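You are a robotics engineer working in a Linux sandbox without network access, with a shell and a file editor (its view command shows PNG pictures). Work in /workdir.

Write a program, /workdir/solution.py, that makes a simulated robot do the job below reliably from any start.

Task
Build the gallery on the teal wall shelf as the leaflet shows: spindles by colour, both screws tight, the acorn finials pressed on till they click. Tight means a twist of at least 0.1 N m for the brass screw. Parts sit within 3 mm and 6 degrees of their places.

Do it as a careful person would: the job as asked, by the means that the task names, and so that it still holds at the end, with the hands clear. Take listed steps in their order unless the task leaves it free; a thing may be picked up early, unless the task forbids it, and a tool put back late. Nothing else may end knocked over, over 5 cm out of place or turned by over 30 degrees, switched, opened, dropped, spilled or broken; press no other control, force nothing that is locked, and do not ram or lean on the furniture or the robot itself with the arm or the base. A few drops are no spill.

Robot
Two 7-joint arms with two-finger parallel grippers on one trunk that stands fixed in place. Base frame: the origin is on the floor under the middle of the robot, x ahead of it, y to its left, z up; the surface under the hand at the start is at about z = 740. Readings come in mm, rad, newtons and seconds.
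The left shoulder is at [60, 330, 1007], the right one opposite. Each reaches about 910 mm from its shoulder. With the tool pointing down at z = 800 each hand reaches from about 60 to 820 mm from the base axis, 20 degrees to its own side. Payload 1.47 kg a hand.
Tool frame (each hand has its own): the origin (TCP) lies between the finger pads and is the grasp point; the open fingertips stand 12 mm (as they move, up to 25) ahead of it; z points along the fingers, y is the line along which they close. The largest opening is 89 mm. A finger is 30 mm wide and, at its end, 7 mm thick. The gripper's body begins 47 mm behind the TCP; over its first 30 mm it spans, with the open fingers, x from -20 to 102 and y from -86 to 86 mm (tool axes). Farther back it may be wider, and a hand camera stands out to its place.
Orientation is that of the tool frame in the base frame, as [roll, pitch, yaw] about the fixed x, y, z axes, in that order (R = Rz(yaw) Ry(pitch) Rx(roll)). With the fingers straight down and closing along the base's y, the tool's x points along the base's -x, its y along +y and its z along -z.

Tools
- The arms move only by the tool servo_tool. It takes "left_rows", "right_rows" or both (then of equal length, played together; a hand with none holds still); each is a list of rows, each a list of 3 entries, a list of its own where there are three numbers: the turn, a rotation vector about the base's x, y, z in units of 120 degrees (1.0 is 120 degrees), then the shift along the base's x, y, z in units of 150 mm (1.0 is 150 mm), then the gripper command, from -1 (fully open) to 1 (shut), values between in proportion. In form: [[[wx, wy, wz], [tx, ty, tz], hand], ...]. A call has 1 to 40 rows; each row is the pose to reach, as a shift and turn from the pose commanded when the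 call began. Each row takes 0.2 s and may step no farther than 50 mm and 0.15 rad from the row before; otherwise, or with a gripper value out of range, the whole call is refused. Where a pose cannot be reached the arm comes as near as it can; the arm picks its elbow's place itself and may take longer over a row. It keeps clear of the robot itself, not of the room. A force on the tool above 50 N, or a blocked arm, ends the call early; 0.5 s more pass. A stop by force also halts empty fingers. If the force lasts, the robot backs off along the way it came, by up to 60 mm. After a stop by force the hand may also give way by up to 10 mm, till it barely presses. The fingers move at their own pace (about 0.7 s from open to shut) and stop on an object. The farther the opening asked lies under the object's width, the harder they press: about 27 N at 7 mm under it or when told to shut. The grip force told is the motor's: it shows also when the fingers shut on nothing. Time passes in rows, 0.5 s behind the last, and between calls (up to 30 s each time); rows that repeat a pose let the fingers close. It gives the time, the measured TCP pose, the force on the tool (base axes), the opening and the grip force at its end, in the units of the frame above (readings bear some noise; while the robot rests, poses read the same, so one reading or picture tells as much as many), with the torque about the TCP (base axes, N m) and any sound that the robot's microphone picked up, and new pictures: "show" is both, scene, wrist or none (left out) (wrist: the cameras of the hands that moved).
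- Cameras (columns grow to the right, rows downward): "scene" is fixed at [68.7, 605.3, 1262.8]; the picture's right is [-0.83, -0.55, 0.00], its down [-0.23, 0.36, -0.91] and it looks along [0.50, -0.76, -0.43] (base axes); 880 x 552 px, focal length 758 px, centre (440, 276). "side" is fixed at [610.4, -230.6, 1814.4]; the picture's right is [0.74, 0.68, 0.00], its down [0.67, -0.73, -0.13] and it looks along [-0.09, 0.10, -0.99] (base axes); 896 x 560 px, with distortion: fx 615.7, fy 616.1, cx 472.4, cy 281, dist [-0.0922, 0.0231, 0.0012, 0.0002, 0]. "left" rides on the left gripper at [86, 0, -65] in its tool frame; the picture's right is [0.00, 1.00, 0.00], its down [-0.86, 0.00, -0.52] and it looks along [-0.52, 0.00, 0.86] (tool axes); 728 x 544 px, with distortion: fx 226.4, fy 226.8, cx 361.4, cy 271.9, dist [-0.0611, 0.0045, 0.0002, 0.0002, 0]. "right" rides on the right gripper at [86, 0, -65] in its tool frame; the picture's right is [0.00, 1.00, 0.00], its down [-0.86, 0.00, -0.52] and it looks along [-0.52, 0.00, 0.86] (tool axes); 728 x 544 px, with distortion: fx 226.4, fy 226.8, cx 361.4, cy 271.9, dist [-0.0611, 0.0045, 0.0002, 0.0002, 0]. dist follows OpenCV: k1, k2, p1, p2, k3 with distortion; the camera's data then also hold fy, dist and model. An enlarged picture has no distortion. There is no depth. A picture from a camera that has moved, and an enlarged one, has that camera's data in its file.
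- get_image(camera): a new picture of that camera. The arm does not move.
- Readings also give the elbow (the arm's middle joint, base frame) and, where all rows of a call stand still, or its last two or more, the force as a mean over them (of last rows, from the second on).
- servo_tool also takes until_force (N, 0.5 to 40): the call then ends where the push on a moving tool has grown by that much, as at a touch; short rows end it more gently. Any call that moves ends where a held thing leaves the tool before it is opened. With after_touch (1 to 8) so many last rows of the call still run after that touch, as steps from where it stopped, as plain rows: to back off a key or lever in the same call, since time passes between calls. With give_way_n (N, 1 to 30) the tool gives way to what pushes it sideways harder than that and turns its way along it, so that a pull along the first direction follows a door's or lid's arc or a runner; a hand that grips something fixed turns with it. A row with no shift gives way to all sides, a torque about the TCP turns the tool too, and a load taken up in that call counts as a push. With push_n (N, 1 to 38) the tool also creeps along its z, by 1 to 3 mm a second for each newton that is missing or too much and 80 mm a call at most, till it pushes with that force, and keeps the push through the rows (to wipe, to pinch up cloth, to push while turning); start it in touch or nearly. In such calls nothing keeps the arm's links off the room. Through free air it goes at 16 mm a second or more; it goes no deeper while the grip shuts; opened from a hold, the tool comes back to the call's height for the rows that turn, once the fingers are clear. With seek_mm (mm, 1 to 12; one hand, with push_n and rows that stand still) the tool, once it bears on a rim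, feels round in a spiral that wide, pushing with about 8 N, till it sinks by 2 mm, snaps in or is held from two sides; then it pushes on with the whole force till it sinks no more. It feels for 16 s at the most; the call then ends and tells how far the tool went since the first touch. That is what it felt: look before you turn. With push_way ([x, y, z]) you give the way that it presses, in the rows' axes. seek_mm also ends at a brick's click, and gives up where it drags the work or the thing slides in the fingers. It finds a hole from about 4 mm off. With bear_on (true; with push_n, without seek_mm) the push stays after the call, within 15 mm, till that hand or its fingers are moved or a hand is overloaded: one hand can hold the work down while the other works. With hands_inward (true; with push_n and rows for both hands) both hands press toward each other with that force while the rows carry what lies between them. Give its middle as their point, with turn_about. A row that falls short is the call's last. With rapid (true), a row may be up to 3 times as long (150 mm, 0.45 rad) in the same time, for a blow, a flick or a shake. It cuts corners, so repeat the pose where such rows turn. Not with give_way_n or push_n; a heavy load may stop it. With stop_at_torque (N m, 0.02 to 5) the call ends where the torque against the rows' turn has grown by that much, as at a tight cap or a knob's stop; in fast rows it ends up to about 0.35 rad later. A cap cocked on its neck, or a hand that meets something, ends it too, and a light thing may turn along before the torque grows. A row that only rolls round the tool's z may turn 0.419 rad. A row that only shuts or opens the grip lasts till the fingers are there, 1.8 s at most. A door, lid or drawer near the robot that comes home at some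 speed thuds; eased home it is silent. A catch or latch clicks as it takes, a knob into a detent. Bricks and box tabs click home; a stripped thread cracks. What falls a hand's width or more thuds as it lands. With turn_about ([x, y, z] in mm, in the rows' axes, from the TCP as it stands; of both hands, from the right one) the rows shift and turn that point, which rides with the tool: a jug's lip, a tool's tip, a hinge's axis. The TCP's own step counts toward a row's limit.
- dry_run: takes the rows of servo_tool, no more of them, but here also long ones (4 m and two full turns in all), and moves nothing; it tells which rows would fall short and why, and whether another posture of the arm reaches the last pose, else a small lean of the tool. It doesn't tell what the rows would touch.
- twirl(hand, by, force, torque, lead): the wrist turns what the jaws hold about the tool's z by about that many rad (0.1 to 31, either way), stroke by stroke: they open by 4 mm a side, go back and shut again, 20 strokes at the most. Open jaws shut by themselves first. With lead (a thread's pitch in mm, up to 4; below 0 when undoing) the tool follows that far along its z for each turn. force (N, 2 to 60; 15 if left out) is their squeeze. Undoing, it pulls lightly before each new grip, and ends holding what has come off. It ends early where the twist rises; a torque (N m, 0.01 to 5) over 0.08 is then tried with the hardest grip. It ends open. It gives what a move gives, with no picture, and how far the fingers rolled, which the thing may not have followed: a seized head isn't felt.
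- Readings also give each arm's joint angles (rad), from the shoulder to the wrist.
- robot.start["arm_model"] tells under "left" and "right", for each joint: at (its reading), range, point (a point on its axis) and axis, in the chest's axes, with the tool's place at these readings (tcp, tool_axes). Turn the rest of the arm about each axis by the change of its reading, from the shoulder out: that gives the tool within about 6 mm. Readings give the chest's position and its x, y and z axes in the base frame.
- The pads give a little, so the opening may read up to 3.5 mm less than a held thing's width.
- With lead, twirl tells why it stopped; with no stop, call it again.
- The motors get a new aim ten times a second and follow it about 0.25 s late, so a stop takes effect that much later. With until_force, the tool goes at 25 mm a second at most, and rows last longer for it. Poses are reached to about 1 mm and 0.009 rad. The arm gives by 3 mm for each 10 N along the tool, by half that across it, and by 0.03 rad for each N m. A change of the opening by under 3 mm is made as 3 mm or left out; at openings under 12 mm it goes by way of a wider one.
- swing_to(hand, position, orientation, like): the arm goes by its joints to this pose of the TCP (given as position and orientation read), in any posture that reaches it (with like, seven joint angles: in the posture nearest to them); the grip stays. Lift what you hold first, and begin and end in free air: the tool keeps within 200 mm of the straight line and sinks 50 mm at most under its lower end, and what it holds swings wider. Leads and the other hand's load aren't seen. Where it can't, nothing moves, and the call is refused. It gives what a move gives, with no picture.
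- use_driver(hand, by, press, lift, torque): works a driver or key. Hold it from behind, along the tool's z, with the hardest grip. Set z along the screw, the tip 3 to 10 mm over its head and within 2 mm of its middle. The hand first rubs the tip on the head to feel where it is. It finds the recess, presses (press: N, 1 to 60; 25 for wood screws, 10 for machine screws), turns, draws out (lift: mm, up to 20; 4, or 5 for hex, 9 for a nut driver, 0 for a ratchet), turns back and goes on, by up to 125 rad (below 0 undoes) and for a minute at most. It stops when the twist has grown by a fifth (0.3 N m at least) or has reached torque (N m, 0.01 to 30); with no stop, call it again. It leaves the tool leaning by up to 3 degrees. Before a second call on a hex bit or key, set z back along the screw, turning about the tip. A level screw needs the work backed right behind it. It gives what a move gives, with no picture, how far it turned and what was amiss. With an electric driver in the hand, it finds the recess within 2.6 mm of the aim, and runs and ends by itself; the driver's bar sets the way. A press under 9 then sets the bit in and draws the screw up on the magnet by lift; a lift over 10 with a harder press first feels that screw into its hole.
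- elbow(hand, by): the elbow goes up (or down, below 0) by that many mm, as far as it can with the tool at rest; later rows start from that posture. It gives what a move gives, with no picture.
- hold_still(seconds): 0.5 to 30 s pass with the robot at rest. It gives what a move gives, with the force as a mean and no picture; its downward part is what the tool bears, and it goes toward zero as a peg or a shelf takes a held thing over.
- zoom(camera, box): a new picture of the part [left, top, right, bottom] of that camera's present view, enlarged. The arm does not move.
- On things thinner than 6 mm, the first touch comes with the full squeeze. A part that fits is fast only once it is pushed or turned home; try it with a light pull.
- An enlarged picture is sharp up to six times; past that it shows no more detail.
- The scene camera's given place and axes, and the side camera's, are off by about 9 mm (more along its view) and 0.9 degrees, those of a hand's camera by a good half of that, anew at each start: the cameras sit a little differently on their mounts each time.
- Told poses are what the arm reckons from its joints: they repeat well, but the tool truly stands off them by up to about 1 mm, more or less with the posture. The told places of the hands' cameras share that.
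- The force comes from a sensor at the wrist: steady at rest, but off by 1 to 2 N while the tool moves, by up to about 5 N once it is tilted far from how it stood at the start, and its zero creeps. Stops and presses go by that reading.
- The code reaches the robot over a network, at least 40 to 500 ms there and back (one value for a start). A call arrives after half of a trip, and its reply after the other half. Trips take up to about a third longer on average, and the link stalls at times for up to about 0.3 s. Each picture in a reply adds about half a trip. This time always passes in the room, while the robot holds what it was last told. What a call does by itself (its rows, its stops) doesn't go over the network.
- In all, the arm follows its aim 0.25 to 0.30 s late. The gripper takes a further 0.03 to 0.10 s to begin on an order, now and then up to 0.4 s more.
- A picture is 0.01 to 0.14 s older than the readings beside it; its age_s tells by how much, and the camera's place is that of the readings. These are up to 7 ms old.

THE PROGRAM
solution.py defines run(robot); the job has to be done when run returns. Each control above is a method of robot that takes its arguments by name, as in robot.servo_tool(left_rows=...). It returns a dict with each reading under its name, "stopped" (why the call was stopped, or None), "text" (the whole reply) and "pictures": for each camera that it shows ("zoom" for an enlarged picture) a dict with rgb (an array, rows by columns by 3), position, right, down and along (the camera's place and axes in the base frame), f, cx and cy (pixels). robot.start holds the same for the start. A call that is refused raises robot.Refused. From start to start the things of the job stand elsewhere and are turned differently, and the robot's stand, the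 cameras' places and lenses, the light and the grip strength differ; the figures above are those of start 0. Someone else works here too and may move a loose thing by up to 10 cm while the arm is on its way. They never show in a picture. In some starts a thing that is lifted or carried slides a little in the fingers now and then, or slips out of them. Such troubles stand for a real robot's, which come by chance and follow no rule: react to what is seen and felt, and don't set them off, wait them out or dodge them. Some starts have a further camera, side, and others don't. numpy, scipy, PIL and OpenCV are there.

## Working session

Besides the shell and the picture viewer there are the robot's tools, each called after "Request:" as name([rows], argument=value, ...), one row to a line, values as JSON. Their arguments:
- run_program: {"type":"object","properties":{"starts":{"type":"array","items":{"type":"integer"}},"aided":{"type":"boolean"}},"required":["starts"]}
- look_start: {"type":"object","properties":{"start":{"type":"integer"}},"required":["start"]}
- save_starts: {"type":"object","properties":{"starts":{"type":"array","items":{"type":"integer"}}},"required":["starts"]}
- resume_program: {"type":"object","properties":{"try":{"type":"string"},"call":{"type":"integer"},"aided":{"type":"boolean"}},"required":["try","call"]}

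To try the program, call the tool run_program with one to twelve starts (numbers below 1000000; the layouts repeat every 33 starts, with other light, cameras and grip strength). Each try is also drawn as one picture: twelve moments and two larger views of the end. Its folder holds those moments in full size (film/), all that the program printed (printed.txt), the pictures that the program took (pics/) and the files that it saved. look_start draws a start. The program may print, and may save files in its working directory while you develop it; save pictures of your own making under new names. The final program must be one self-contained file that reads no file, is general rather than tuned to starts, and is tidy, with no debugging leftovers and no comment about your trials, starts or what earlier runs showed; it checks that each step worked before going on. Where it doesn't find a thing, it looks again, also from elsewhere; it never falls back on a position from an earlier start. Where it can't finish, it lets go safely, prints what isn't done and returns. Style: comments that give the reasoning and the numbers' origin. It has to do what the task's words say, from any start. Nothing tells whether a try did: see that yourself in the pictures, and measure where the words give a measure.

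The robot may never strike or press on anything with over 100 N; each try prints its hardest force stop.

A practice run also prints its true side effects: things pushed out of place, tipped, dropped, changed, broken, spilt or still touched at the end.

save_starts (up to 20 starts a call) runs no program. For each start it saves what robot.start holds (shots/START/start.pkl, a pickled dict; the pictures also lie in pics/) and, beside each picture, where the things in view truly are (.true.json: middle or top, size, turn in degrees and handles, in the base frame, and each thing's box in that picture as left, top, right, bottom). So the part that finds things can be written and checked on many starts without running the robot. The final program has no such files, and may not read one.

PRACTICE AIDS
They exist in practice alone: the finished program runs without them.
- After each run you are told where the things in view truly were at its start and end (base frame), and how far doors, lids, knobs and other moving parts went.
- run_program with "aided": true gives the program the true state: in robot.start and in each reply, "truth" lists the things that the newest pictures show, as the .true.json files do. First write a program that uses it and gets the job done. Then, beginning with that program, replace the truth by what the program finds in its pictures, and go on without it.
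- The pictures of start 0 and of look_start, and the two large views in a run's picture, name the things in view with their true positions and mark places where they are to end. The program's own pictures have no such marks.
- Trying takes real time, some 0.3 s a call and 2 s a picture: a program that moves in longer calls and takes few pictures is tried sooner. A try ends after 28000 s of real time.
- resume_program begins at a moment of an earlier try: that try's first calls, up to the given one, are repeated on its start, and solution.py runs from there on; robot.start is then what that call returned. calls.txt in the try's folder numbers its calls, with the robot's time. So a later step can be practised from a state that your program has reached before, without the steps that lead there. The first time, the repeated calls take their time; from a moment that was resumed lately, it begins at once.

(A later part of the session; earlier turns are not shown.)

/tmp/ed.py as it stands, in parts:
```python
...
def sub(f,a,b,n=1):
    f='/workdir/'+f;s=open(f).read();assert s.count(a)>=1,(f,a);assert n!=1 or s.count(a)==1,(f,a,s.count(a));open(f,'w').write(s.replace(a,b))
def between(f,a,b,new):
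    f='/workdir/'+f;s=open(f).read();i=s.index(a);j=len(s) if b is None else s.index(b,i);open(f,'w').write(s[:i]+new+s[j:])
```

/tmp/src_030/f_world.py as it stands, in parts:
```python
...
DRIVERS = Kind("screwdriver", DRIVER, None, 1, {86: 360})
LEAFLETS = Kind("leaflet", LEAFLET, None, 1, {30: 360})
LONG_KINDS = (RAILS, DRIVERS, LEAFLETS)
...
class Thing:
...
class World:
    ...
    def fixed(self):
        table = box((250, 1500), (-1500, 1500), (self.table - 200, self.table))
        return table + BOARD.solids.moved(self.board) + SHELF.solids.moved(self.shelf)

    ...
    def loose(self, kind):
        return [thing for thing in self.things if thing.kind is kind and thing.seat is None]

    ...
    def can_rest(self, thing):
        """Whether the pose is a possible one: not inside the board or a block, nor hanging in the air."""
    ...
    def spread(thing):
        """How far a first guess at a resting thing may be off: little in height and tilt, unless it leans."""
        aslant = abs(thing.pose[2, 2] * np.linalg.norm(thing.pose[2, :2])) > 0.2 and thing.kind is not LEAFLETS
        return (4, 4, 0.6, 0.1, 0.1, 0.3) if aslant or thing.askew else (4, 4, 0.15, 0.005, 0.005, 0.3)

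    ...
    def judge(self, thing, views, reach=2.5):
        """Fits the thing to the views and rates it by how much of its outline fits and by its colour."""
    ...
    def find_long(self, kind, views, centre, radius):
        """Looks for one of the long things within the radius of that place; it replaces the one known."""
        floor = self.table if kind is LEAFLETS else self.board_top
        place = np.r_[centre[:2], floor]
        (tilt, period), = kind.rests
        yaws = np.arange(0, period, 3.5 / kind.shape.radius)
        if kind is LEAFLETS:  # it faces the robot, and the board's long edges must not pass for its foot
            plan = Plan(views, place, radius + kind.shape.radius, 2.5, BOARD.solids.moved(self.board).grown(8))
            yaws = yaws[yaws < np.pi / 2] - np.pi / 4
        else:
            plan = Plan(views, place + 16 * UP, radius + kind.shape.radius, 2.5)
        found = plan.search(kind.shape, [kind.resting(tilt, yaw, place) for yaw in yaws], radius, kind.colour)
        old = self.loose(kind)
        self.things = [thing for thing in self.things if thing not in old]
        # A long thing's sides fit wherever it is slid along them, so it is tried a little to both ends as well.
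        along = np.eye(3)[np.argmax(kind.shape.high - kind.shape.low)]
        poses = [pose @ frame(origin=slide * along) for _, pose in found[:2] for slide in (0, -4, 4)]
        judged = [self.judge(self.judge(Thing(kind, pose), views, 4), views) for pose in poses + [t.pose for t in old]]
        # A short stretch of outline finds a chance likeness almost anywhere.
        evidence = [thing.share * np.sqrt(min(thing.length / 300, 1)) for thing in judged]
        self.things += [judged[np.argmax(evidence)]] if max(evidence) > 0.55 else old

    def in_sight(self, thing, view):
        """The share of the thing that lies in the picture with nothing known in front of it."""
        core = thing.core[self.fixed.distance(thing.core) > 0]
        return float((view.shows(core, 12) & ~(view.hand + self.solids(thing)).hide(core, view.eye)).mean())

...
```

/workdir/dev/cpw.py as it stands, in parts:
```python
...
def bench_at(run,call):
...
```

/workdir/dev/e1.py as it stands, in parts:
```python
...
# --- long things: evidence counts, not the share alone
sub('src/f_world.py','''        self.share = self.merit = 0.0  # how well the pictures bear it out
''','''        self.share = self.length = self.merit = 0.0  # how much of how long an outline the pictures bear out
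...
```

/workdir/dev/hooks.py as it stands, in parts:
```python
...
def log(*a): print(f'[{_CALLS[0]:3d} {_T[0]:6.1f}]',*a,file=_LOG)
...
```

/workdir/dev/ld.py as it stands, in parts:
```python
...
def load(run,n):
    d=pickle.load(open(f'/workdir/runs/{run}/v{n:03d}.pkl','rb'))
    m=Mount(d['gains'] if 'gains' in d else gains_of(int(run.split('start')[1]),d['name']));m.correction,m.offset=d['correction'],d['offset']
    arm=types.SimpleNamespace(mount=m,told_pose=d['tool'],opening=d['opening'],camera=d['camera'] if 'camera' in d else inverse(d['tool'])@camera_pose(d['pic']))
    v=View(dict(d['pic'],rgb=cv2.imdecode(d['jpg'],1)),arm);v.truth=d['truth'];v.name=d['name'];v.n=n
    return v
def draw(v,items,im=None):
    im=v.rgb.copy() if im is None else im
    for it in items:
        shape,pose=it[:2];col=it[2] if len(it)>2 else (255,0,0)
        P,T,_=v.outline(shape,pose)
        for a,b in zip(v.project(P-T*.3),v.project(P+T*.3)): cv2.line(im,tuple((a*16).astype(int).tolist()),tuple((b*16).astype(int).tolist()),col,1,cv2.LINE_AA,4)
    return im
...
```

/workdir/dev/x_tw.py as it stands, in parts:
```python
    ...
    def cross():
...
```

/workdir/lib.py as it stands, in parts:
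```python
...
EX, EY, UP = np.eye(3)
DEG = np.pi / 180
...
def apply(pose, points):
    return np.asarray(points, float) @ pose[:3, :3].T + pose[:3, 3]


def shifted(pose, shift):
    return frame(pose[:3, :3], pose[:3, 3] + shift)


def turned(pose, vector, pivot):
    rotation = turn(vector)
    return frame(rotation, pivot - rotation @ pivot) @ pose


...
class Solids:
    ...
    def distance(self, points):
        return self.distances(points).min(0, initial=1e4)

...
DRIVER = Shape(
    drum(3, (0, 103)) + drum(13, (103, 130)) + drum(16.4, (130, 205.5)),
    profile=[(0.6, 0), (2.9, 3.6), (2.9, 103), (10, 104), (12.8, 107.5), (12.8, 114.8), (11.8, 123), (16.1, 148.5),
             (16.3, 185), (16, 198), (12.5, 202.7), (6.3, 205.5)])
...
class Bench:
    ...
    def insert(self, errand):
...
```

```bash
cd /workdir; sed -n '/^def fit/,/^class Plan/p' src/c_vision.py; cat dev/ld.py | head -50; ls runs/030_start83/cp*
```

```text
def fit(shape, guess, views, spread, reach=2.0, axes=np.eye(3), others=Solids(), pivot=None):
    """The pose near the guess at which the shape's edges meet the pictures' edges.

    `spread` says how far the guess may be off: three shifts and three turns along `axes`.
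    """
    spread, state, pose = np.array(spread, float), np.zeros(6), guess
    pivot = apply(guess, shape.middle) if pivot is None else pivot
    for span in reach * np.array([1, 0.7, 0.5, 0.35, 0.25, 0.2]):
        rows = []
        for view in views:
            points, tangents, _ = view.outline(shape, pose, others)
            if len(points) > 5:
                slope, offsets, contrast, length = view.match(points, tangents, span)
                lever = np.cross(points - pivot - axes @ (state * spread)[:3], slope)
                tolerance = np.full(len(points), max(0.8, 0.5 * span * view.scale(pivot)))
                weights = edge_weights(contrast, length) / (1 + (MODEL_ERROR * view.scale(pivot)) ** 2)
                rows.append((np.hstack([slope @ axes, lever @ axes]) * spread, offsets, weights, tolerance))
        if not rows:
            break
        state += robust_step(*map(np.concatenate, zip(*rows)), state)
        change = state * spread
        pose = shifted(turned(guess, axes @ change[3:], pivot), axes @ change[:3])
    return pose


def agreement(shape, pose, views, others=Solids(), tolerance=0.27):
    """The share of the shape's edges that the pictures bear out, and those edges' length in mm.

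    An edge may lie off by the tolerance and by the blur of the lens. One between two faces of the
    same colour counts if it shows, but is not missed if it doesn't.
    """
    good = total = 0.0
    for view in views:
        points, tangents, seen = view.outline(shape, pose, others)
        if len(points) > 5:
            scale = view.scale(points.mean(0))
            limit = tolerance * scale + BLUR
            _, offsets, contrast, length = view.match(points, tangents, 1.8 * limit / scale)
            credit = (np.abs(offsets) < limit) * np.clip(contrast / EDGE_CONTRAST - 0.8, 0, 1)
            good += (length * credit).sum() / scale
            total += (length * np.maximum(credit, shape.stand_out(seen, apply(inverse(pose), view.eye)))).sum() / scale
    return good / max(total, 1e-6), total


def best_fit(shape, guesses, view, spread, others=Solids(), tolerance=0.27, **options):
    """Fits from each guess and gives the best share and pose. Each guess comes with a handicap on its share."""
    best = -np.inf, 0.0, None
    for handicap, guess in sorted(guesses, key=rating):
        if best[0] > 0.99 - handicap:
            break
        pose = fit(shape, guess, [view], spread, others=others, **options)
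        share = min(agreement(part, pose, [view], others, tolerance)[0] for part in (shape, *TELLTALES.get(shape, ())))
        best = max(best, (share - handicap, share, pose), key=rating)
    return best[1:]


class Plan:
import pickle,glob,types,cv2,numpy as np
import lib
from lib import *
np.set_printoptions(precision=2,suppress=True,linewidth=200)
@functools.lru_cache(None)
def gains_of(i,name): return white_balance(pickle.load(open(f'/workdir/shots/{i}/start.pkl','rb'))['pictures'][name]['rgb'])
def load(run,n):
    d=pickle.load(open(f'/workdir/runs/{run}/v{n:03d}.pkl','rb'))
    m=Mount(d['gains'] if 'gains' in d else gains_of(int(run.split('start')[1]),d['name']));m.correction,m.offset=d['correction'],d['offset']
    arm=types.SimpleNamespace(mount=m,told_pose=d['tool'],opening=d['opening'],camera=d['camera'] if 'camera' in d else inverse(d['tool'])@camera_pose(d['pic']))
    v=View(dict(d['pic'],rgb=cv2.imdecode(d['jpg'],1)),arm);v.truth=d['truth'];v.name=d['name'];v.n=n
    return v
def draw(v,items,im=None):
    im=v.rgb.copy() if im is None else im
    for it in items:
        shape,pose=it[:2];col=it[2] if len(it)>2 else (255,0,0)
        P,T,_=v.outline(shape,pose)
        for a,b in zip(v.project(P-T*.3),v.project(P+T*.3)): cv2.line(im,tuple((a*16).astype(int).tolist()),tuple((b*16).astype(int).tolist()),col,1,cv2.LINE_AA,4)
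    return im
def shelf_of(run): return pickle.load(open(f'/workdir/runs/{run}/shelf.pkl','rb'))
SV=[7,8,9,10,17,18,19,20]
def mosaic(views,shelf,z,xr=(-260,300),yr=(-540,540),step=0.6):
    X,Y=np.meshgrid(np.arange(xr[1],xr[0],-step),np.arange(yr[1],yr[0],-step),indexing='ij')
    G=apply(shelf,np.stack([X,Y,0*X+z],-1));best=np.full(X.shape,1e9);out=np.zeros(X.shape+(3,),np.uint8)
    for v in views:
        d=np.linalg.norm((G-v.eye)[...,:2],axis=-1);px=v.project(G);d[~v.shows(G)|(px[...,1]>470)]+=1e9
        m=d<best;out[m]=sample(v.rgb,px)[m];best=np.minimum(best,d)
    return out
def gridded(im,xr,yr,step,every=50):
    im=im.copy()
    for x in range(-1000,1000,every):
        r=int((xr[1]-x)/step)
        if 0<=r<im.shape[0]: im[r,::3]=(255,0,255);cv2.putText(im,str(x),(2,r-2),0,.4,(255,0,255))
        c=int((yr[1]-x)/step)
        if 0<=c<im.shape[1]: im[::3,c]=(255,0,255);cv2.putText(im,str(x),(c+2,12),0,.4,(255,0,255))
    return im
runs/030_start83/cp0075.pkl
runs/030_start83/cp0101.pkl
runs/030_start83/cp0126.pkl
runs/030_start83/cp0154.pkl
runs/030_start83/cp0182.pkl
runs/030_start83/cp0212.pkl
runs/030_start83/cp0238.pkl
runs/030_start83/cp0268.pkl
runs/030_start83/cp0295.pkl
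runs/030_start83/cp0321.pkl
runs/030_start83/cp0348.pkl
runs/030_start83/cp0375.pkl
runs/030_start83/cp0402.pkl
runs/030_start83/cp0416.pkl
runs/030_start83/cp0444.pkl
runs/030_start83/cp0476.pkl
runs/030_start83/cp0506.pkl
runs/030_start83/cp0565.pkl
runs/030_start83/cp0641.pkl
runs/030_start83/cp0663.pkl
runs/030_start83/cp0725.pkl
runs/030_start83/cp0796.pkl
runs/030_start83/cp0860.pkl
runs/030_start83/cp0926.pkl
runs/030_start83/cp0996.pkl
runs/030_start83/cp1060.pkl
runs/030_start83/cp1124.pkl
runs/030_start83/cp1196.pkl
runs/030_start83/cp1268.pkl
runs/030_start83/cp1335.pkl
runs/030_start83/cp1405.pkl
runs/030_start83/cp1479.pkl
runs/030_start83/cp1551.pkl
runs/030_start83/cp1618.pkl
runs/030_start83/cp1690.pkl
runs/030_start83/cp1758.pkl
runs/030_start83/cp1830.pkl
runs/030_start83/cp1910.pkl
runs/030_start83/cp1980.pkl
runs/030_start83/cp2005.pkl
runs/030_start83/cp2032.pkl
```

```bash
cd /workdir; python3 - <<'E'
import sys; sys.path.insert(0,'dev')
from ed import *
between('src/f_world.py','''        judged = [self.judge(self.judge(Thing(kind, pose), views, 4), views) for pose in poses''','''    def in_sight(self''','''        guesses = [Thing(kind, pose) for pose in poses] + [Thing(kind, thing.pose, thing.askew) for thing in old]

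        def best_of(things):
            return max(((thing.share * np.sqrt(min(thing.length / 300, 1)), thing)  # a short outline fits by chance
                        for thing in (self.judge(self.judge(thing, views, 4), views) for thing in things)), key=rating)

        evidence, best = best_of(guesses)
        if best.share < 0.85 and kind is not LEAFLETS:  # once dropped, it may lie propped on the shelf or a block
            guesses = []
            for (_, pose), lift, slope in itertools.product(found[:2], (-6, 6, 14, 22), (-7 * DEG, 0, 7 * DEG)):
                middle = apply(pose, kind.shape.middle)
                sight = min((view.eye - middle for view in views), key=np.linalg.norm)
                pose = turned(pose, slope * np.cross(pose[:3, :3] @ along, UP), middle)
                guesses.append(Thing(kind, shifted(pose, lift * sight / sight[2]), askew=True))
            more, propped = best_of(guesses)
            log('propped?', evidence, more, propped.share, propped.middle, propped.pose[:3, :3] @ along)
            if propped.share > (best.share + 1) / 2 and self.can_rest(propped):
                evidence, best = more, propped
        self.things += [best] if evidence > 0.55 else old

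''')
sub('src/f_world.py','''        return (4, 4, 0.6, 0.1, 0.1, 0.3) if aslant''','''        if thing.askew and thing.kind in LONG_KINDS:  # its length tells how far it is from the camera
            return 4, 4, 3, 0.05, 0.05, 0.3
        return (4, 4, 0.6, 0.1, 0.1, 0.3) if aslant''')
E
python3 build.py dev/hooks.py dev/main.py; cd dev; cat > t_83.py <<'E'
from cpw import *
from ld import *
import time,lib
lib.log=lambda *a: print(*a)
w,arms,steps=bench_at('030_start83',663)
print([(t.middle,t.askew) for t in w.loose(DRIVERS)])
ims=[]
for ns in ([129],[130],[130,131],[130,131,132,133]):
    vs=[load('030_start83',n) for n in ns]
    w.things=[t for t in w.things if t.kind is not DRIVERS]
    t=time.time()
    w.find_long(DRIVERS,vs,w.shelf[:3,3],400)
    for d in w.loose(DRIVERS): print(ns,d.middle,d.pose[:3,3],d.pose[:3,2],d.askew,'%.2f %.0f %.1f'%(d.share,d.length,d.merit),'%.1f s'%(time.time()-t), w.fixed.distance(apply(d.pose,d.shape.points)).min())
    if w.loose(DRIVERS): ims.append(draw(vs[0],[(DRIVER,d.pose)]))
cv2.imwrite('../pics/m.png',np.hstack(ims[:2])[...,::-1])
E
python3 t_83.py
```

```text
[]
propped? 0.5432584326511349 0.7533353183658953 0.7533353183658953 [ 591.72 -162.85  777.15] [0.88 0.41 0.24]
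propped? 0.5616177023331809 0.8227076255491812 0.8227076255491812 [ 590.56 -162.64  771.26] [0.86 0.39 0.32]
[130] [ 592.94 -161.99  762.19] [ 501.07 -207.43  754.92] [0.89 0.44 0.07] False 0.56 416 0.3 2.5 s -9.928708927348566
propped? 0.5668782525981261 0.8132563674869161 0.8132563674869161 [ 589.98 -163.23  773.28] [0.88 0.41 0.25]
[130, 131] [ 589.98 -163.23  773.28] [ 499.84 -205.58  748.03] [0.88 0.41 0.25] True 0.81 919 4.0 4.5 s -2.413051697808138
propped? 0.19928533908124127 0.5432471766551277 0.5432471766551277 [596.86 -48.72 764.2 ] [ 0.06 -1.    0.01]
```

```bash
cd /workdir; cat src/i_screws.py
```

```text
# ---------------------------------------------------------------------------------------------
# The screws: run down by the fingers, tightened with the screwdriver
# ---------------------------------------------------------------------------------------------
# On the 11 mm head the fingers slip at 0.1 to 0.13 N m, too near the twist asked for. The driver
# cannot be gripped from behind as it lies, nor reached so over the far screws. It is held across
# its handle instead and swung like a spanner, for the last part of a turn.

HEAD = SCREW_LENGTH - SHANK
DRIVER_TWIST = 0.15  # N m; the 0.1 that is asked for, and 0.05 for the noise of two readings
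HOVER = 40.0  # with the driver's tip this far over a head, the camera sees the two apart
BLADES = 12 * DEG  # the driver rests on one of its handle's flats, with the blades at this angle to the vertical
PLAY = 3 * DEG  # from being in line with the slots, the blades turn this far before they bear


def over_screw(arm, head):
    """The fingers pointing down at the head, tilted only as far as reach demands, the last joint mid-range."""
    for tilt in np.arange(0, 8.1, 0.5) * DEG:
        axes = tool_axes(azimuth(head - arm.shoulder), tilt)
        q, _ = arm.posture(frame(axes, head - (finger_tip(19) + 8) * axes[:, 2]))
        if q is not None and q[3] > STRETCHED + 0.15:
            q = np.r_[q[:6], 0]
            return arm.forward(q)[0] @ frame(origin=8 * UP), q
    raise Trouble("a screw is out of reach")


def run_down(bench, seats, _):
    """Twirls a screw down with the fingertips until they slip on its head."""
    seat = seats[0]
    arm, solids = bench.arm_for(seat.rim), bench.world.solids()
    pose, q = over_screw(arm, seat.rim)
    arm.set_grip(23)
    arm.go_over(shifted(pose, 20 * UP), q, solids, insist=True)
    # The head has to be on the tool's axis, and the pads begin 1.3 mm above the fingertips, which must
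    # therefore skim the rail. A picture gives the one, a touch the other.
    view = arm.look_at(seat.rim, 35)
    pose = shifted(pose, bench.measure_seat(view, Seat(FINIALS, frame(origin=seat.rim), HEAD))[:3, 3] - seat.rim)
    arm.move(shifted(pose, 5 * UP))
    if not arm.line(shifted(pose, -5 * UP), 2, until_force=2.5) or arm.pose[2, 3] > pose[2, 3] + 3:
        raise Trouble("the fingertips did not find the rail")
    log('touch', arm.pose[:3, 3] - pose[:3, 3], yt(pose))
    pose[2, 3] = arm.pose[2, 3]

    def roll(to, start_height, end_height):
        angles = np.linspace(azimuth((inverse(pose) @ arm.aimed)[:, 0]), to, 14)
        heights = np.linspace(start_height, end_height, 14)
        arm.servo([shifted(pose @ frame(rz(angle)), height * UP) for angle, height in zip(angles, heights)])

    # Six turns of the 1 mm thread take ten strokes of 4 rad, in each of which the head sinks by 0.64 mm, and more
    # if the fingers slip. On the seated head they slide round, with a twist that stands out from the noise.
    skim, width, stalls = 0.9, HOLDS[SCREW][0].width, 0
    for stroke in range(16):
        roll(-2.0, 0.9, skim)
        arm.set_grip(0)
        if arm.opening < width - 2:  # the fingers have ridden up on the head; opened there, they would drag the gallery
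            arm.line(shifted(arm.aimed, 10 * UP))
            arm.set_grip(23)
            arm.move(shifted(pose @ frame(rz(-2.0)), UP))
            skim = 0
            continue
        if arm.opening < width + 2:
            roll(2.0, skim, skim / 3)
        loaded = arm.value("ft_torque")[2]
        arm.set_grip(23)
        log('stroke', yaws_of(arm, seat))
        stalls += stroke >= 9 and loaded - arm.value("ft_torque")[2] > 0.035
        if stalls == 2:
            break
    arm.rise(25)
    down = Seat(SCREWS, shifted(seat.pose, (seat.entry - SHANK) * UP), SHANK)
    down.thing = seat.thing
    found = bench.look_into(down, arm)
    if found is None:
        bench.vacate(seat, None)
    if not down.has(found):
        raise Trouble("a screw does not run down")
    seat.pose, seat.entry, seat.thing.pose = down.pose, down.entry, down.pose


def look_past_driver(errand, radius):
    """Two pictures of the driver's tip and of the thing under it, first to one side and then to the other."""
    arm, start, views = errand.arm, errand.arm.aimed, []
    for aside, back in ((1, 0), (-1, 8)):
        arm.reach(shifted(start, aside * (radius + 10) * start[:3, 1] - back * unit(start[:3, 2] * (1, 1, 0))))
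        views.append(arm.look_at(apply(arm.pose @ errand.held, -10 * UP), 40))
    return views


def measure_driver(views, held):
    """The driver's pose in the tool frame. It pivots between the pads, so its tip is looked for.

    The camera sees the shank nearly end on. Its edges are those that stay while the ground behind changes.
    """
    grip, eye = apply(held, np.mean(HOLDS[DRIVER][0].zone) * UP), apply(inverse(views[0].tool), views[0].eye)
    shifts = np.stack(np.meshgrid(np.arange(-14, 14.1, 0.25), np.arange(-4, 4.1, 0.25)), -1).reshape(-1, 1, 2)
    tips = held[:3, 3] + shifts @ np.array([np.cross(EY, held[:3, 2]), EY])
    axes = unit(grip - tips)
    across = unit(np.cross(axes, tips - eye))

    def along(low, high):
        return tips + np.linspace(low, high, 14)[:, None] * axes

    def edge(points, way):
        a, b = (np.array([sample(view.lab, view.project(apply(view.tool, points + side * way))) for view in views])
                for side in (0.55, -0.55))
        return np.minimum(np.linalg.norm(a - b, axis=-1).min(0) / 12, 1).mean(1)

    def flanks(shank):
        return (edge(shank + 2.9 * across, across) + edge(shank - 2.9 * across, across)) / 2

    # The blade that points at the camera stands out from the middle of the end; the two at the sides mark the tip.
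    end = edge(tips + np.array([-2.4, -2, -1.6, -1.2, 1.2, 1.6, 2, 2.4])[:, None] * across, np.cross(across, axes))
    # The handle's collar ends more sharply than the tip does, but nothing else is so red.
    band = np.hstack([along(-40, 22) + side * across for side in (-2.5, 2.5)])
    red = np.min([sample(view.tone, view.project(apply(view.tool, band)))[..., 0] for view in views], 0).max(1) > 0.5
    scores = flanks(along(4, 35)) - flanks(along(-25, -5)) + end - red - np.abs(shifts[:, 0]) @ (0.015, 0.07)
    tip = tips[scores.argmax(), 0]
    log('driver', '%.2f %.2f' % (scores.max(), scores[np.linalg.norm(tips[:, 0] - tip, axis=1) > 2.5].max()), tip, shifts[scores.argmax(), 0])
    return frame(turn(np.cross(held[:3, 2], unit(grip - tip))) @ held[:3, :3], tip)


def find_cross(views, seat, others):
    """The middle of the top of a screw's head, and the azimuth of its cross."""
    spread = 1, 1, 0.1, 0.005, 0.005, 0.01
    poses = [fit(SCREW, shifted(seat.pose, way), views, spread, 1.2, others=others, pivot=seat.rim)
             for way in (0 * UP, *circle(1.5, 6), *circle(3, 10), *circle(4.5, 14))]
    share, pose = max(((agreement(SCREW, pose, views, others, 0.17)[0], pose) for pose in poses), key=rating)
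    log('head', share, pose[:3, 3] - seat.pose[:3, 3])
    if share < 0.6:
        raise Trouble("a screw's head is not down on the rail")
    top = apply(pose, SCREW_LENGTH * UP)
    # The four slots notch the head's flat top out to a radius of 3.5 mm.
    slots, face = (np.mean([sample(view.lab, view.project(top + circle(r, 96))[None])[0]
                            for r in radii for view in views], 0) for radii in ((3.1, 3.35), (4.0, 4.2)))
    return top, np.angle(np.linalg.norm(slots - face, axis=1) @ np.exp(8j * np.pi * np.arange(96) / 96)) / 4


def plan_swing(arm, held, top, flanks, solids):
    """The easiest swing that takes the blades through one of the azimuths `flanks`.

    Gives the driver's azimuth at its start, its size, and the arm's posture to start from.
    """
    best = np.inf, None
    sizes = (18, 22, 0), (12, 18, 1), (8, 14, 2.5), (25, 12, 3)  # degrees before and beyond the flank, and a price
    for (before, beyond, price), flank in itertools.product(sizes, flanks):
        start, size = flank + before * DEG, (before + beyond) * DEG
        poses = [frame(rz(angle), top) @ inverse(held) for angle in np.linspace(start, start - size, 5)]
        postures, tried = arm.postures(poses[0]), []
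        costs = price + arm.strain(postures) + 0.1 * np.linalg.norm(postures - arm.joints, axis=1)
        for cost, q in sorted(zip(costs, postures), key=rating):
            if cost < best[0] and all(np.abs(q - other).max() > 0.3 for other in tried):
                tried.append(q)
                path = [q]
                for a, b in zip(poses, poses[1:]):
                    path.append(None if path[-1] is None else arm.follow(a, b, path[-1]))
                if (all(q is not None and q[3] > STRETCHED + 0.2 and arm.link_room(q, solids) > 0 for q in path)
                        and arm.follow(poses[0], shifted(poses[0], HOVER * UP), q) is not None):
                    cost += np.ptp(arm.strain(path)) + 0.5 * np.linalg.norm(np.diff(path, axis=0), axis=1).sum()
                    best = min(best, (cost, (start, size, q)), key=rating)
    if best[1] is None:
        raise Trouble("the arm has no room to swing the screwdriver")
    log('swing', '%.1f %.0f %.0f' % (best[0], best[1][0] / DEG, best[1][1] / DEG), best[1][2])
    return best[1]


def tighten(bench, errand, seat):
    """Turns a finger-tight screw on with the driver, which the errand's hand holds, until it feels the twist."""
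    arm, solids = errand.arm, bench.world.solids()
    rail = next(thing for thing in bench.world.things if thing.kind is RAILS)

    def with_tip_at(point, angle):
        return frame(rz(angle), point) @ inverse(errand.held)

    def look_from_start(top, flanks):
        angle, size, q = plan_swing(arm, errand.held, top, flanks, solids)
        arm.go_over(with_tip_at(top + HOVER * UP, angle), q, solids, insist=True)
        views = look_past_driver(errand, 5)
        errand.held = measure_driver(views, errand.held)
        top, cross = find_cross(views, seat, rail.solids)
        log('CROSS', cross / DEG, yaws_of(arm, seat))
        return angle, size, top, cross

    def swing(start, first, last, **options):
        """Swings about the tip and gives the twist at rest; in motion the reading is up to 0.1 N m off."""
        tip, angles = (start @ errand.held)[:3, 3], np.linspace(first, last, int(abs(last - first) / 0.05) + 2)
        arm.servo([turned(start, angle * UP, tip) for angle in angles[1:]], **options)
        log('swung', arm.reply['stopped'], (arm.pose @ errand.held)[:3, 3] - top)
        arm.call("hold_still", seconds=1.5)
        log('twist', arm.value('ft_torque'), arm.value('wrist_force'))
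        return arm.value("ft_torque")[2]

    def twist_after(size, zero):
        """Turns the screw by up to that angle; gives the twist that it took."""
        start, done = arm.aimed, 0
        for _ in range(3):  # a jolt of the tip can end the swing as the twist does
            loaded = swing(start, -done, -size, stop_at_torque=0.5)
            done = np.linalg.norm(turn_between(start, arm.aimed))
            if done > size - 3 * DEG or loaded - zero > 2 * DRIVER_TWIST:
                break
        # A tip that still bore on the slots would lift the gallery, whose posts stand loose in the shelf.
        # Five degrees back it is free in its play. That also gives the sensor's zero, which drifts as the hand swings.
        free = swing(arm.aimed, 0, 5 * DEG)
        return loaded - free - (free - zero) / max(done / (5 * DEG) - 1, 1)

    def draw_out(unloaded):
        """Lifts the tip out of the recess. If it sticks, the gallery comes along and adds 2 N; then it is rocked."""
        start = arm.pose
        tip = (start @ errand.held)[:3, 3]
        for rock in np.array([0, 4, 7, 9]) * DEG:
            arm.servo([turned(shifted(start, 0.5 * i * UP), rock * np.sin(i * np.pi / 3) * UP, tip) for i in range(13)])
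            arm.call("hold_still", seconds=1)
            log('drawn out', arm.value("wrist_force")[2] - unloaded)
            if arm.value("wrist_force")[2] > unloaded - 1.3:
                break
            arm.line(start, 2, until_force=6)
        arm.rise(HOVER - 9)

    # A swing that turns nothing may have missed the slots: the handle can have rolled to another flat.
    top, guesses = seat.rim + HEAD * UP, itertools.cycle(BLADES + np.array([0, 0, 30, -30, 0, 15, -15]) * DEG)
    blades, before = None, None
    for _ in range(10):
        _, _, top, cross = look_from_start(top, np.arange(12) * 30 * DEG)
        if before is None or np.cos(4 * (cross - before)) > np.cos(4 * 5 * DEG):
            blades = next(guesses)
        angle, size, top, before = look_from_start(top, cross - blades - PLAY + np.arange(4) * np.pi / 2)
        arm.move(with_tip_at(top + HOVER / 2 * UP, angle), 10)
        arm.move(with_tip_at(top + 4 * UP, angle), 6)
        unloaded, zero = arm.value("wrist_force")[2], arm.value("ft_torque")[2]
        arm.line(with_tip_at(top - 12 * UP, angle), 2, until_force=4)
        log('tip at', (arm.pose @ errand.held)[:3, 3] - top)
        miss = (arm.pose @ errand.held)[2, 3] - top[2] + HEAD / 2  # the recess takes the tip halfway into the head
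        if abs(miss) > HEAD / 2 + 0.7:  # neither on the head nor on the rail: the handle has slid in the fingers
            correct_depth(errand, miss)
        arm.line(shifted(arm.aimed, -4 * UP))  # the arm's give makes this 6 N, which keeps the tip in the recess
        twist = twist_after(size, zero)
        draw_out(unloaded)
        log('TWIST', twist, yaws_of(arm, seat))
        if twist > DRIVER_TWIST:
            seat.fast = True
            return
    raise Trouble("the screwdriver does not get a screw tight")
```

```bash
cd /workdir; cat src/j_run.py; diff src/f_world.py /tmp/src_030/f_world.py
```

```text
# ---------------------------------------------------------------------------------------------
# The job
# ---------------------------------------------------------------------------------------------

PATIENCE = 10  # rounds without progress before a chore is given up


def fetch(bench, seats, setbacks):
    """Brings one part to one of these seats."""
    try:
        with bench.holding(seats, setbacks) as errand:
            bench.insert(errand)
    except NoGrip:
        standing = [thing for thing in bench.world.loose(FERRULES) if abs(thing.pose[2, 2]) > 0.95]
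        if seats[0].kind is not FERRULES or not standing:
            raise
        tow(bench, standing[len(setbacks) % len(standing)], seats, setbacks)


def tow(bench, ferrule, seats, setbacks):
    """Slides a ferrule out from behind the backboard, with the screwdriver's tip in its bore."""
    slide, solids = plan_tow(bench.arms, ferrule, seats, bench.world), bench.world.solids(ferrule)
    hook = Seat(DRIVERS, frame(origin=ferrule.middle - 3 * UP), FERRULE_HEIGHT / 2 + 3, 80)  # over the backboard
    log('TOW', ferrule.middle, slide)
    with bench.holding([hook], setbacks) as errand:
        arm = errand.arm
        arm.go_over(shifted(tool_for(hook.pose, DRIVER, errand.held, errand.place), hook.hover), errand.q_place, solids)
        views = look_past_driver(errand, 11)
        errand.held = measure_driver(views, errand.held)
        guesses = [(0, shifted(ferrule.pose, way)) for way in (0 * UP, *circle(4, 6))]
        spread = 2, 2, 0.2, 0.005, 0.005, 0.01
        share, pose = max((best_fit(FERRULE, guesses, view, spread, solids, tolerance=0.45, reach=2.5)
                           for view in views), key=rating)
        log('ferrule', share, pose[:3, 3] - ferrule.pose[:3, 3])
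        if share < 0.6:
            raise Trouble("the ferrule is not under the screwdriver")
        goal = tool_for(shifted(hook.pose, pose[:3, 3] - ferrule.pose[:3, 3]), DRIVER, errand.held, arm.aimed)
        arm.move(shifted(goal, hook.hover))
        arm.move(shifted(goal, (hook.entry + 3) * UP), 6)
        if feel_in(arm, shifted(goal, 3 * UP), 2.5, range(0, 60, 12)) > SEATED:
            raise Trouble("the screwdriver's tip does not go into the ferrule")
        start = arm.pose
        arm.line(shifted(start, slide), 6, until_force=6)
        ferrule.pose = shifted(pose, (arm.pose[:3, 3] - start[:3, 3]) * (1, 1, 0))
        log('towed', arm.pose[:3, 3] - start[:3, 3], arm.reply['stopped'])
        arm.rise(15, 3)
    bench.look_about(ferrule.middle, 200)


def review(bench, seats, _):
    """Looks along the spindles once more before the rail shuts them in."""
    arm = bench.face(seats[len(seats) // 2])
    for seat in seats:
        bench.confirm(seat, arm)
        seat.checked = True


def use_driver(bench, seats, setbacks):
    with bench.holding([Seat(DRIVERS, frame(origin=seats[0].rim + UP), HEAD, HOVER - HEAD)], setbacks) as errand:
        for seat in seats:
            tighten(bench, errand, seat)
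    bench.inspect(errand)


def return_driver(bench, seats, setbacks):
    """Takes the screwdriver up only to put it back, after it has slipped out or rolled away."""
    with bench.holding(seats, setbacks) as errand:
        pass
    bench.inspect(errand)


def press_home(bench, seats, _):
    """Presses on the tip of a finial that slid in the fingers before it clicked."""
    seat, solids = seats[0], bench.world.solids()
    tip = apply(seat.pose, FINIAL.high * UP)
    arm = bench.arm_for(tip)
    pose, q = over_screw(arm, tip)
    arm.set_grip(35)
    arm.go_over(shifted(pose, 20 * UP), q, solids)
    seen = bench.measure_seat(arm.look_at(seat.rim, 45), seat, seat.thing.solids.grown(0.5))
    pose, clicks = shifted(pose, seen[:3, 3] - seat.pose[:3, 3]), arm.clicks
    arm.set_grip(0)
    arm.move(shifted(pose, 10 * UP))
    if arm.line(shifted(pose, -3 * UP), 2, until_force=4):
        arm.press(FINIAL_PRESS + 4)
    log('pressed', arm.pose[:3, 3] - pose[:3, 3], arm.value('wrist_force'), arm.reply.get('heard'))
    seat.fast = arm.clicks > clicks
    arm.rise(20)
    arm.set_grip(35)
    if not seat.fast:
        bench.confirm(seat, arm)
        raise Trouble("a finial does not click")


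def chores(bench):
    """What is still to do, in its order: the words for it, the function that does it, and the seats concerned."""
    if not bench.steps:
        return [("find the shelf and the parts", lambda bench, _, setbacks: bench.get_ready(setbacks), [None])]
    posts, ferrules, spindles, rail, screws, finials = bench.steps
    home, drivers = bench.homes.get(DRIVERS), bench.world.loose(DRIVERS)
    astray = home is not None and all(furthest_move(DRIVER, home, driver.pose) > 35 for driver in drivers)

    def empty(seats):
        return [seat for seat in seats if seat.thing is None]

    return [chore for chore in (
        ("put in the posts", fetch, empty(posts)),
        ("put in the ferrules", fetch, empty(ferrules)),
        ("put in the spindles", fetch, empty(spindles)),
        ("check the spindles", review, [seat for seat in spindles if not seat.checked]),
        ("put on the rail", fetch, empty(rail)),
        ("put in the screws", fetch, empty(screws)),
        ("run the screws down", run_down, [seat for seat in screws if seat.entry != SHANK]),
        ("tighten the screws with the screwdriver", use_driver, [seat for seat in screws if not seat.fast]),
        ("put the screwdriver back", return_driver, [Seat(DRIVERS, home)] if astray else []),
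        ("put on the finials", fetch, empty(finials)),
        ("press the finials till they click", press_home, [seat for seat in finials if not seat.fast])) if chore[2]]


def build(bench):
    """Does the first open chore over and over. A setback can reopen an earlier one, which then comes first."""
    setbacks, rounds, least, given_up = [], 0, None, []
    while to_do := [chore for chore in chores(bench) if chore[1] not in given_up]:
        left = bool(not bench.steps), sum(len(seats) for _, _, seats in to_do)
        if least is None or left < least:
            setbacks, rounds, least = [], 0, left
        for arm in bench.arms:
            arm.snags, arm.tried = (arm.snags + arm.tried if setbacks else []), []
        _, do, seats = to_do[0]
        if rounds == PATIENCE:
            if do not in (use_driver, return_driver):  # finger-tight is about the twist asked for
                return
            given_up, least = given_up + [do], None
            continue
        rounds += 1
        checkpoint(bench)
        try:
            if bench.shelf_in_doubt:
                bench.shelf_in_doubt = False
                bench.follow_shelf()
            do(bench, seats, setbacks)
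        except (Trouble, ValueError) as trouble:  # a fit to a picture that shows nothing can fail by its numbers
            log('TROUBLE', trouble, last_error(trouble))
            print(f"Setback: {trouble}")
            setbacks.append(bench.focus)
            for arm in bench.arms:
                arm.aim = arm.told_pose


def run(robot):
    bench = Bench(robot)
    try:
        build(bench)
    finally:
        checkpoint(bench)
        for arm in bench.arms:
            with contextlib.suppress(Trouble):
                arm.park(bench.world.solids() if bench.steps else unknown_ground())
        left = [words for words, _, _ in chores(bench)]
        print("Not done: " + "; ".join(left) + "." if left else "The gallery is built.")
141,142d140
<         if thing.askew and thing.kind in LONG_KINDS:  # its length tells how far it is from the camera
<             return 4, 4, 3, 0.05, 0.05, 0.3
279,297c277,280
<         guesses = [Thing(kind, pose) for pose in poses] + [Thing(kind, thing.pose, thing.askew) for thing in old]
< 
<         def best_of(things):
<             return max(((thing.share * np.sqrt(min(thing.length / 300, 1)), thing)  # a short outline fits by chance
<                         for thing in (self.judge(self.judge(thing, views, 4), views) for thing in things)), key=rating)
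< 
<         evidence, best = best_of(guesses)
<         if best.share < 0.85 and kind is not LEAFLETS:  # once dropped, it may lie propped on the shelf or a block
<             guesses = []
<             for (_, pose), lift, slope in itertools.product(found[:2], (-6, 6, 14, 22), (-7 * DEG, 0, 7 * DEG)):
<                 middle = apply(pose, kind.shape.middle)
<                 sight = min((view.eye - middle for view in views), key=np.linalg.norm)
<                 pose = turned(pose, slope * np.cross(pose[:3, :3] @ along, UP), middle)
<                 guesses.append(Thing(kind, shifted(pose, lift * sight / sight[2]), askew=True))
<             more, propped = best_of(guesses)
<             log('propped?', evidence, more, propped.share, propped.middle, propped.pose[:3, :3] @ along)
<             if propped.share > (best.share + 1) / 2 and self.can_rest(propped):
<                 evidence, best = more, propped
<         self.things += [best] if evidence > 0.55 else old
---
>         judged = [self.judge(self.judge(Thing(kind, pose), views, 4), views) for pose in poses + [t.pose for t in old]]
>         # A short stretch of outline finds a chance likeness almost anywhere.
>         evidence = [thing.share * np.sqrt(min(thing.length / 300, 1)) for thing in judged]
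>         self.things += [judged[np.argmax(evidence)]] if max(evidence) > 0.55 else old
```

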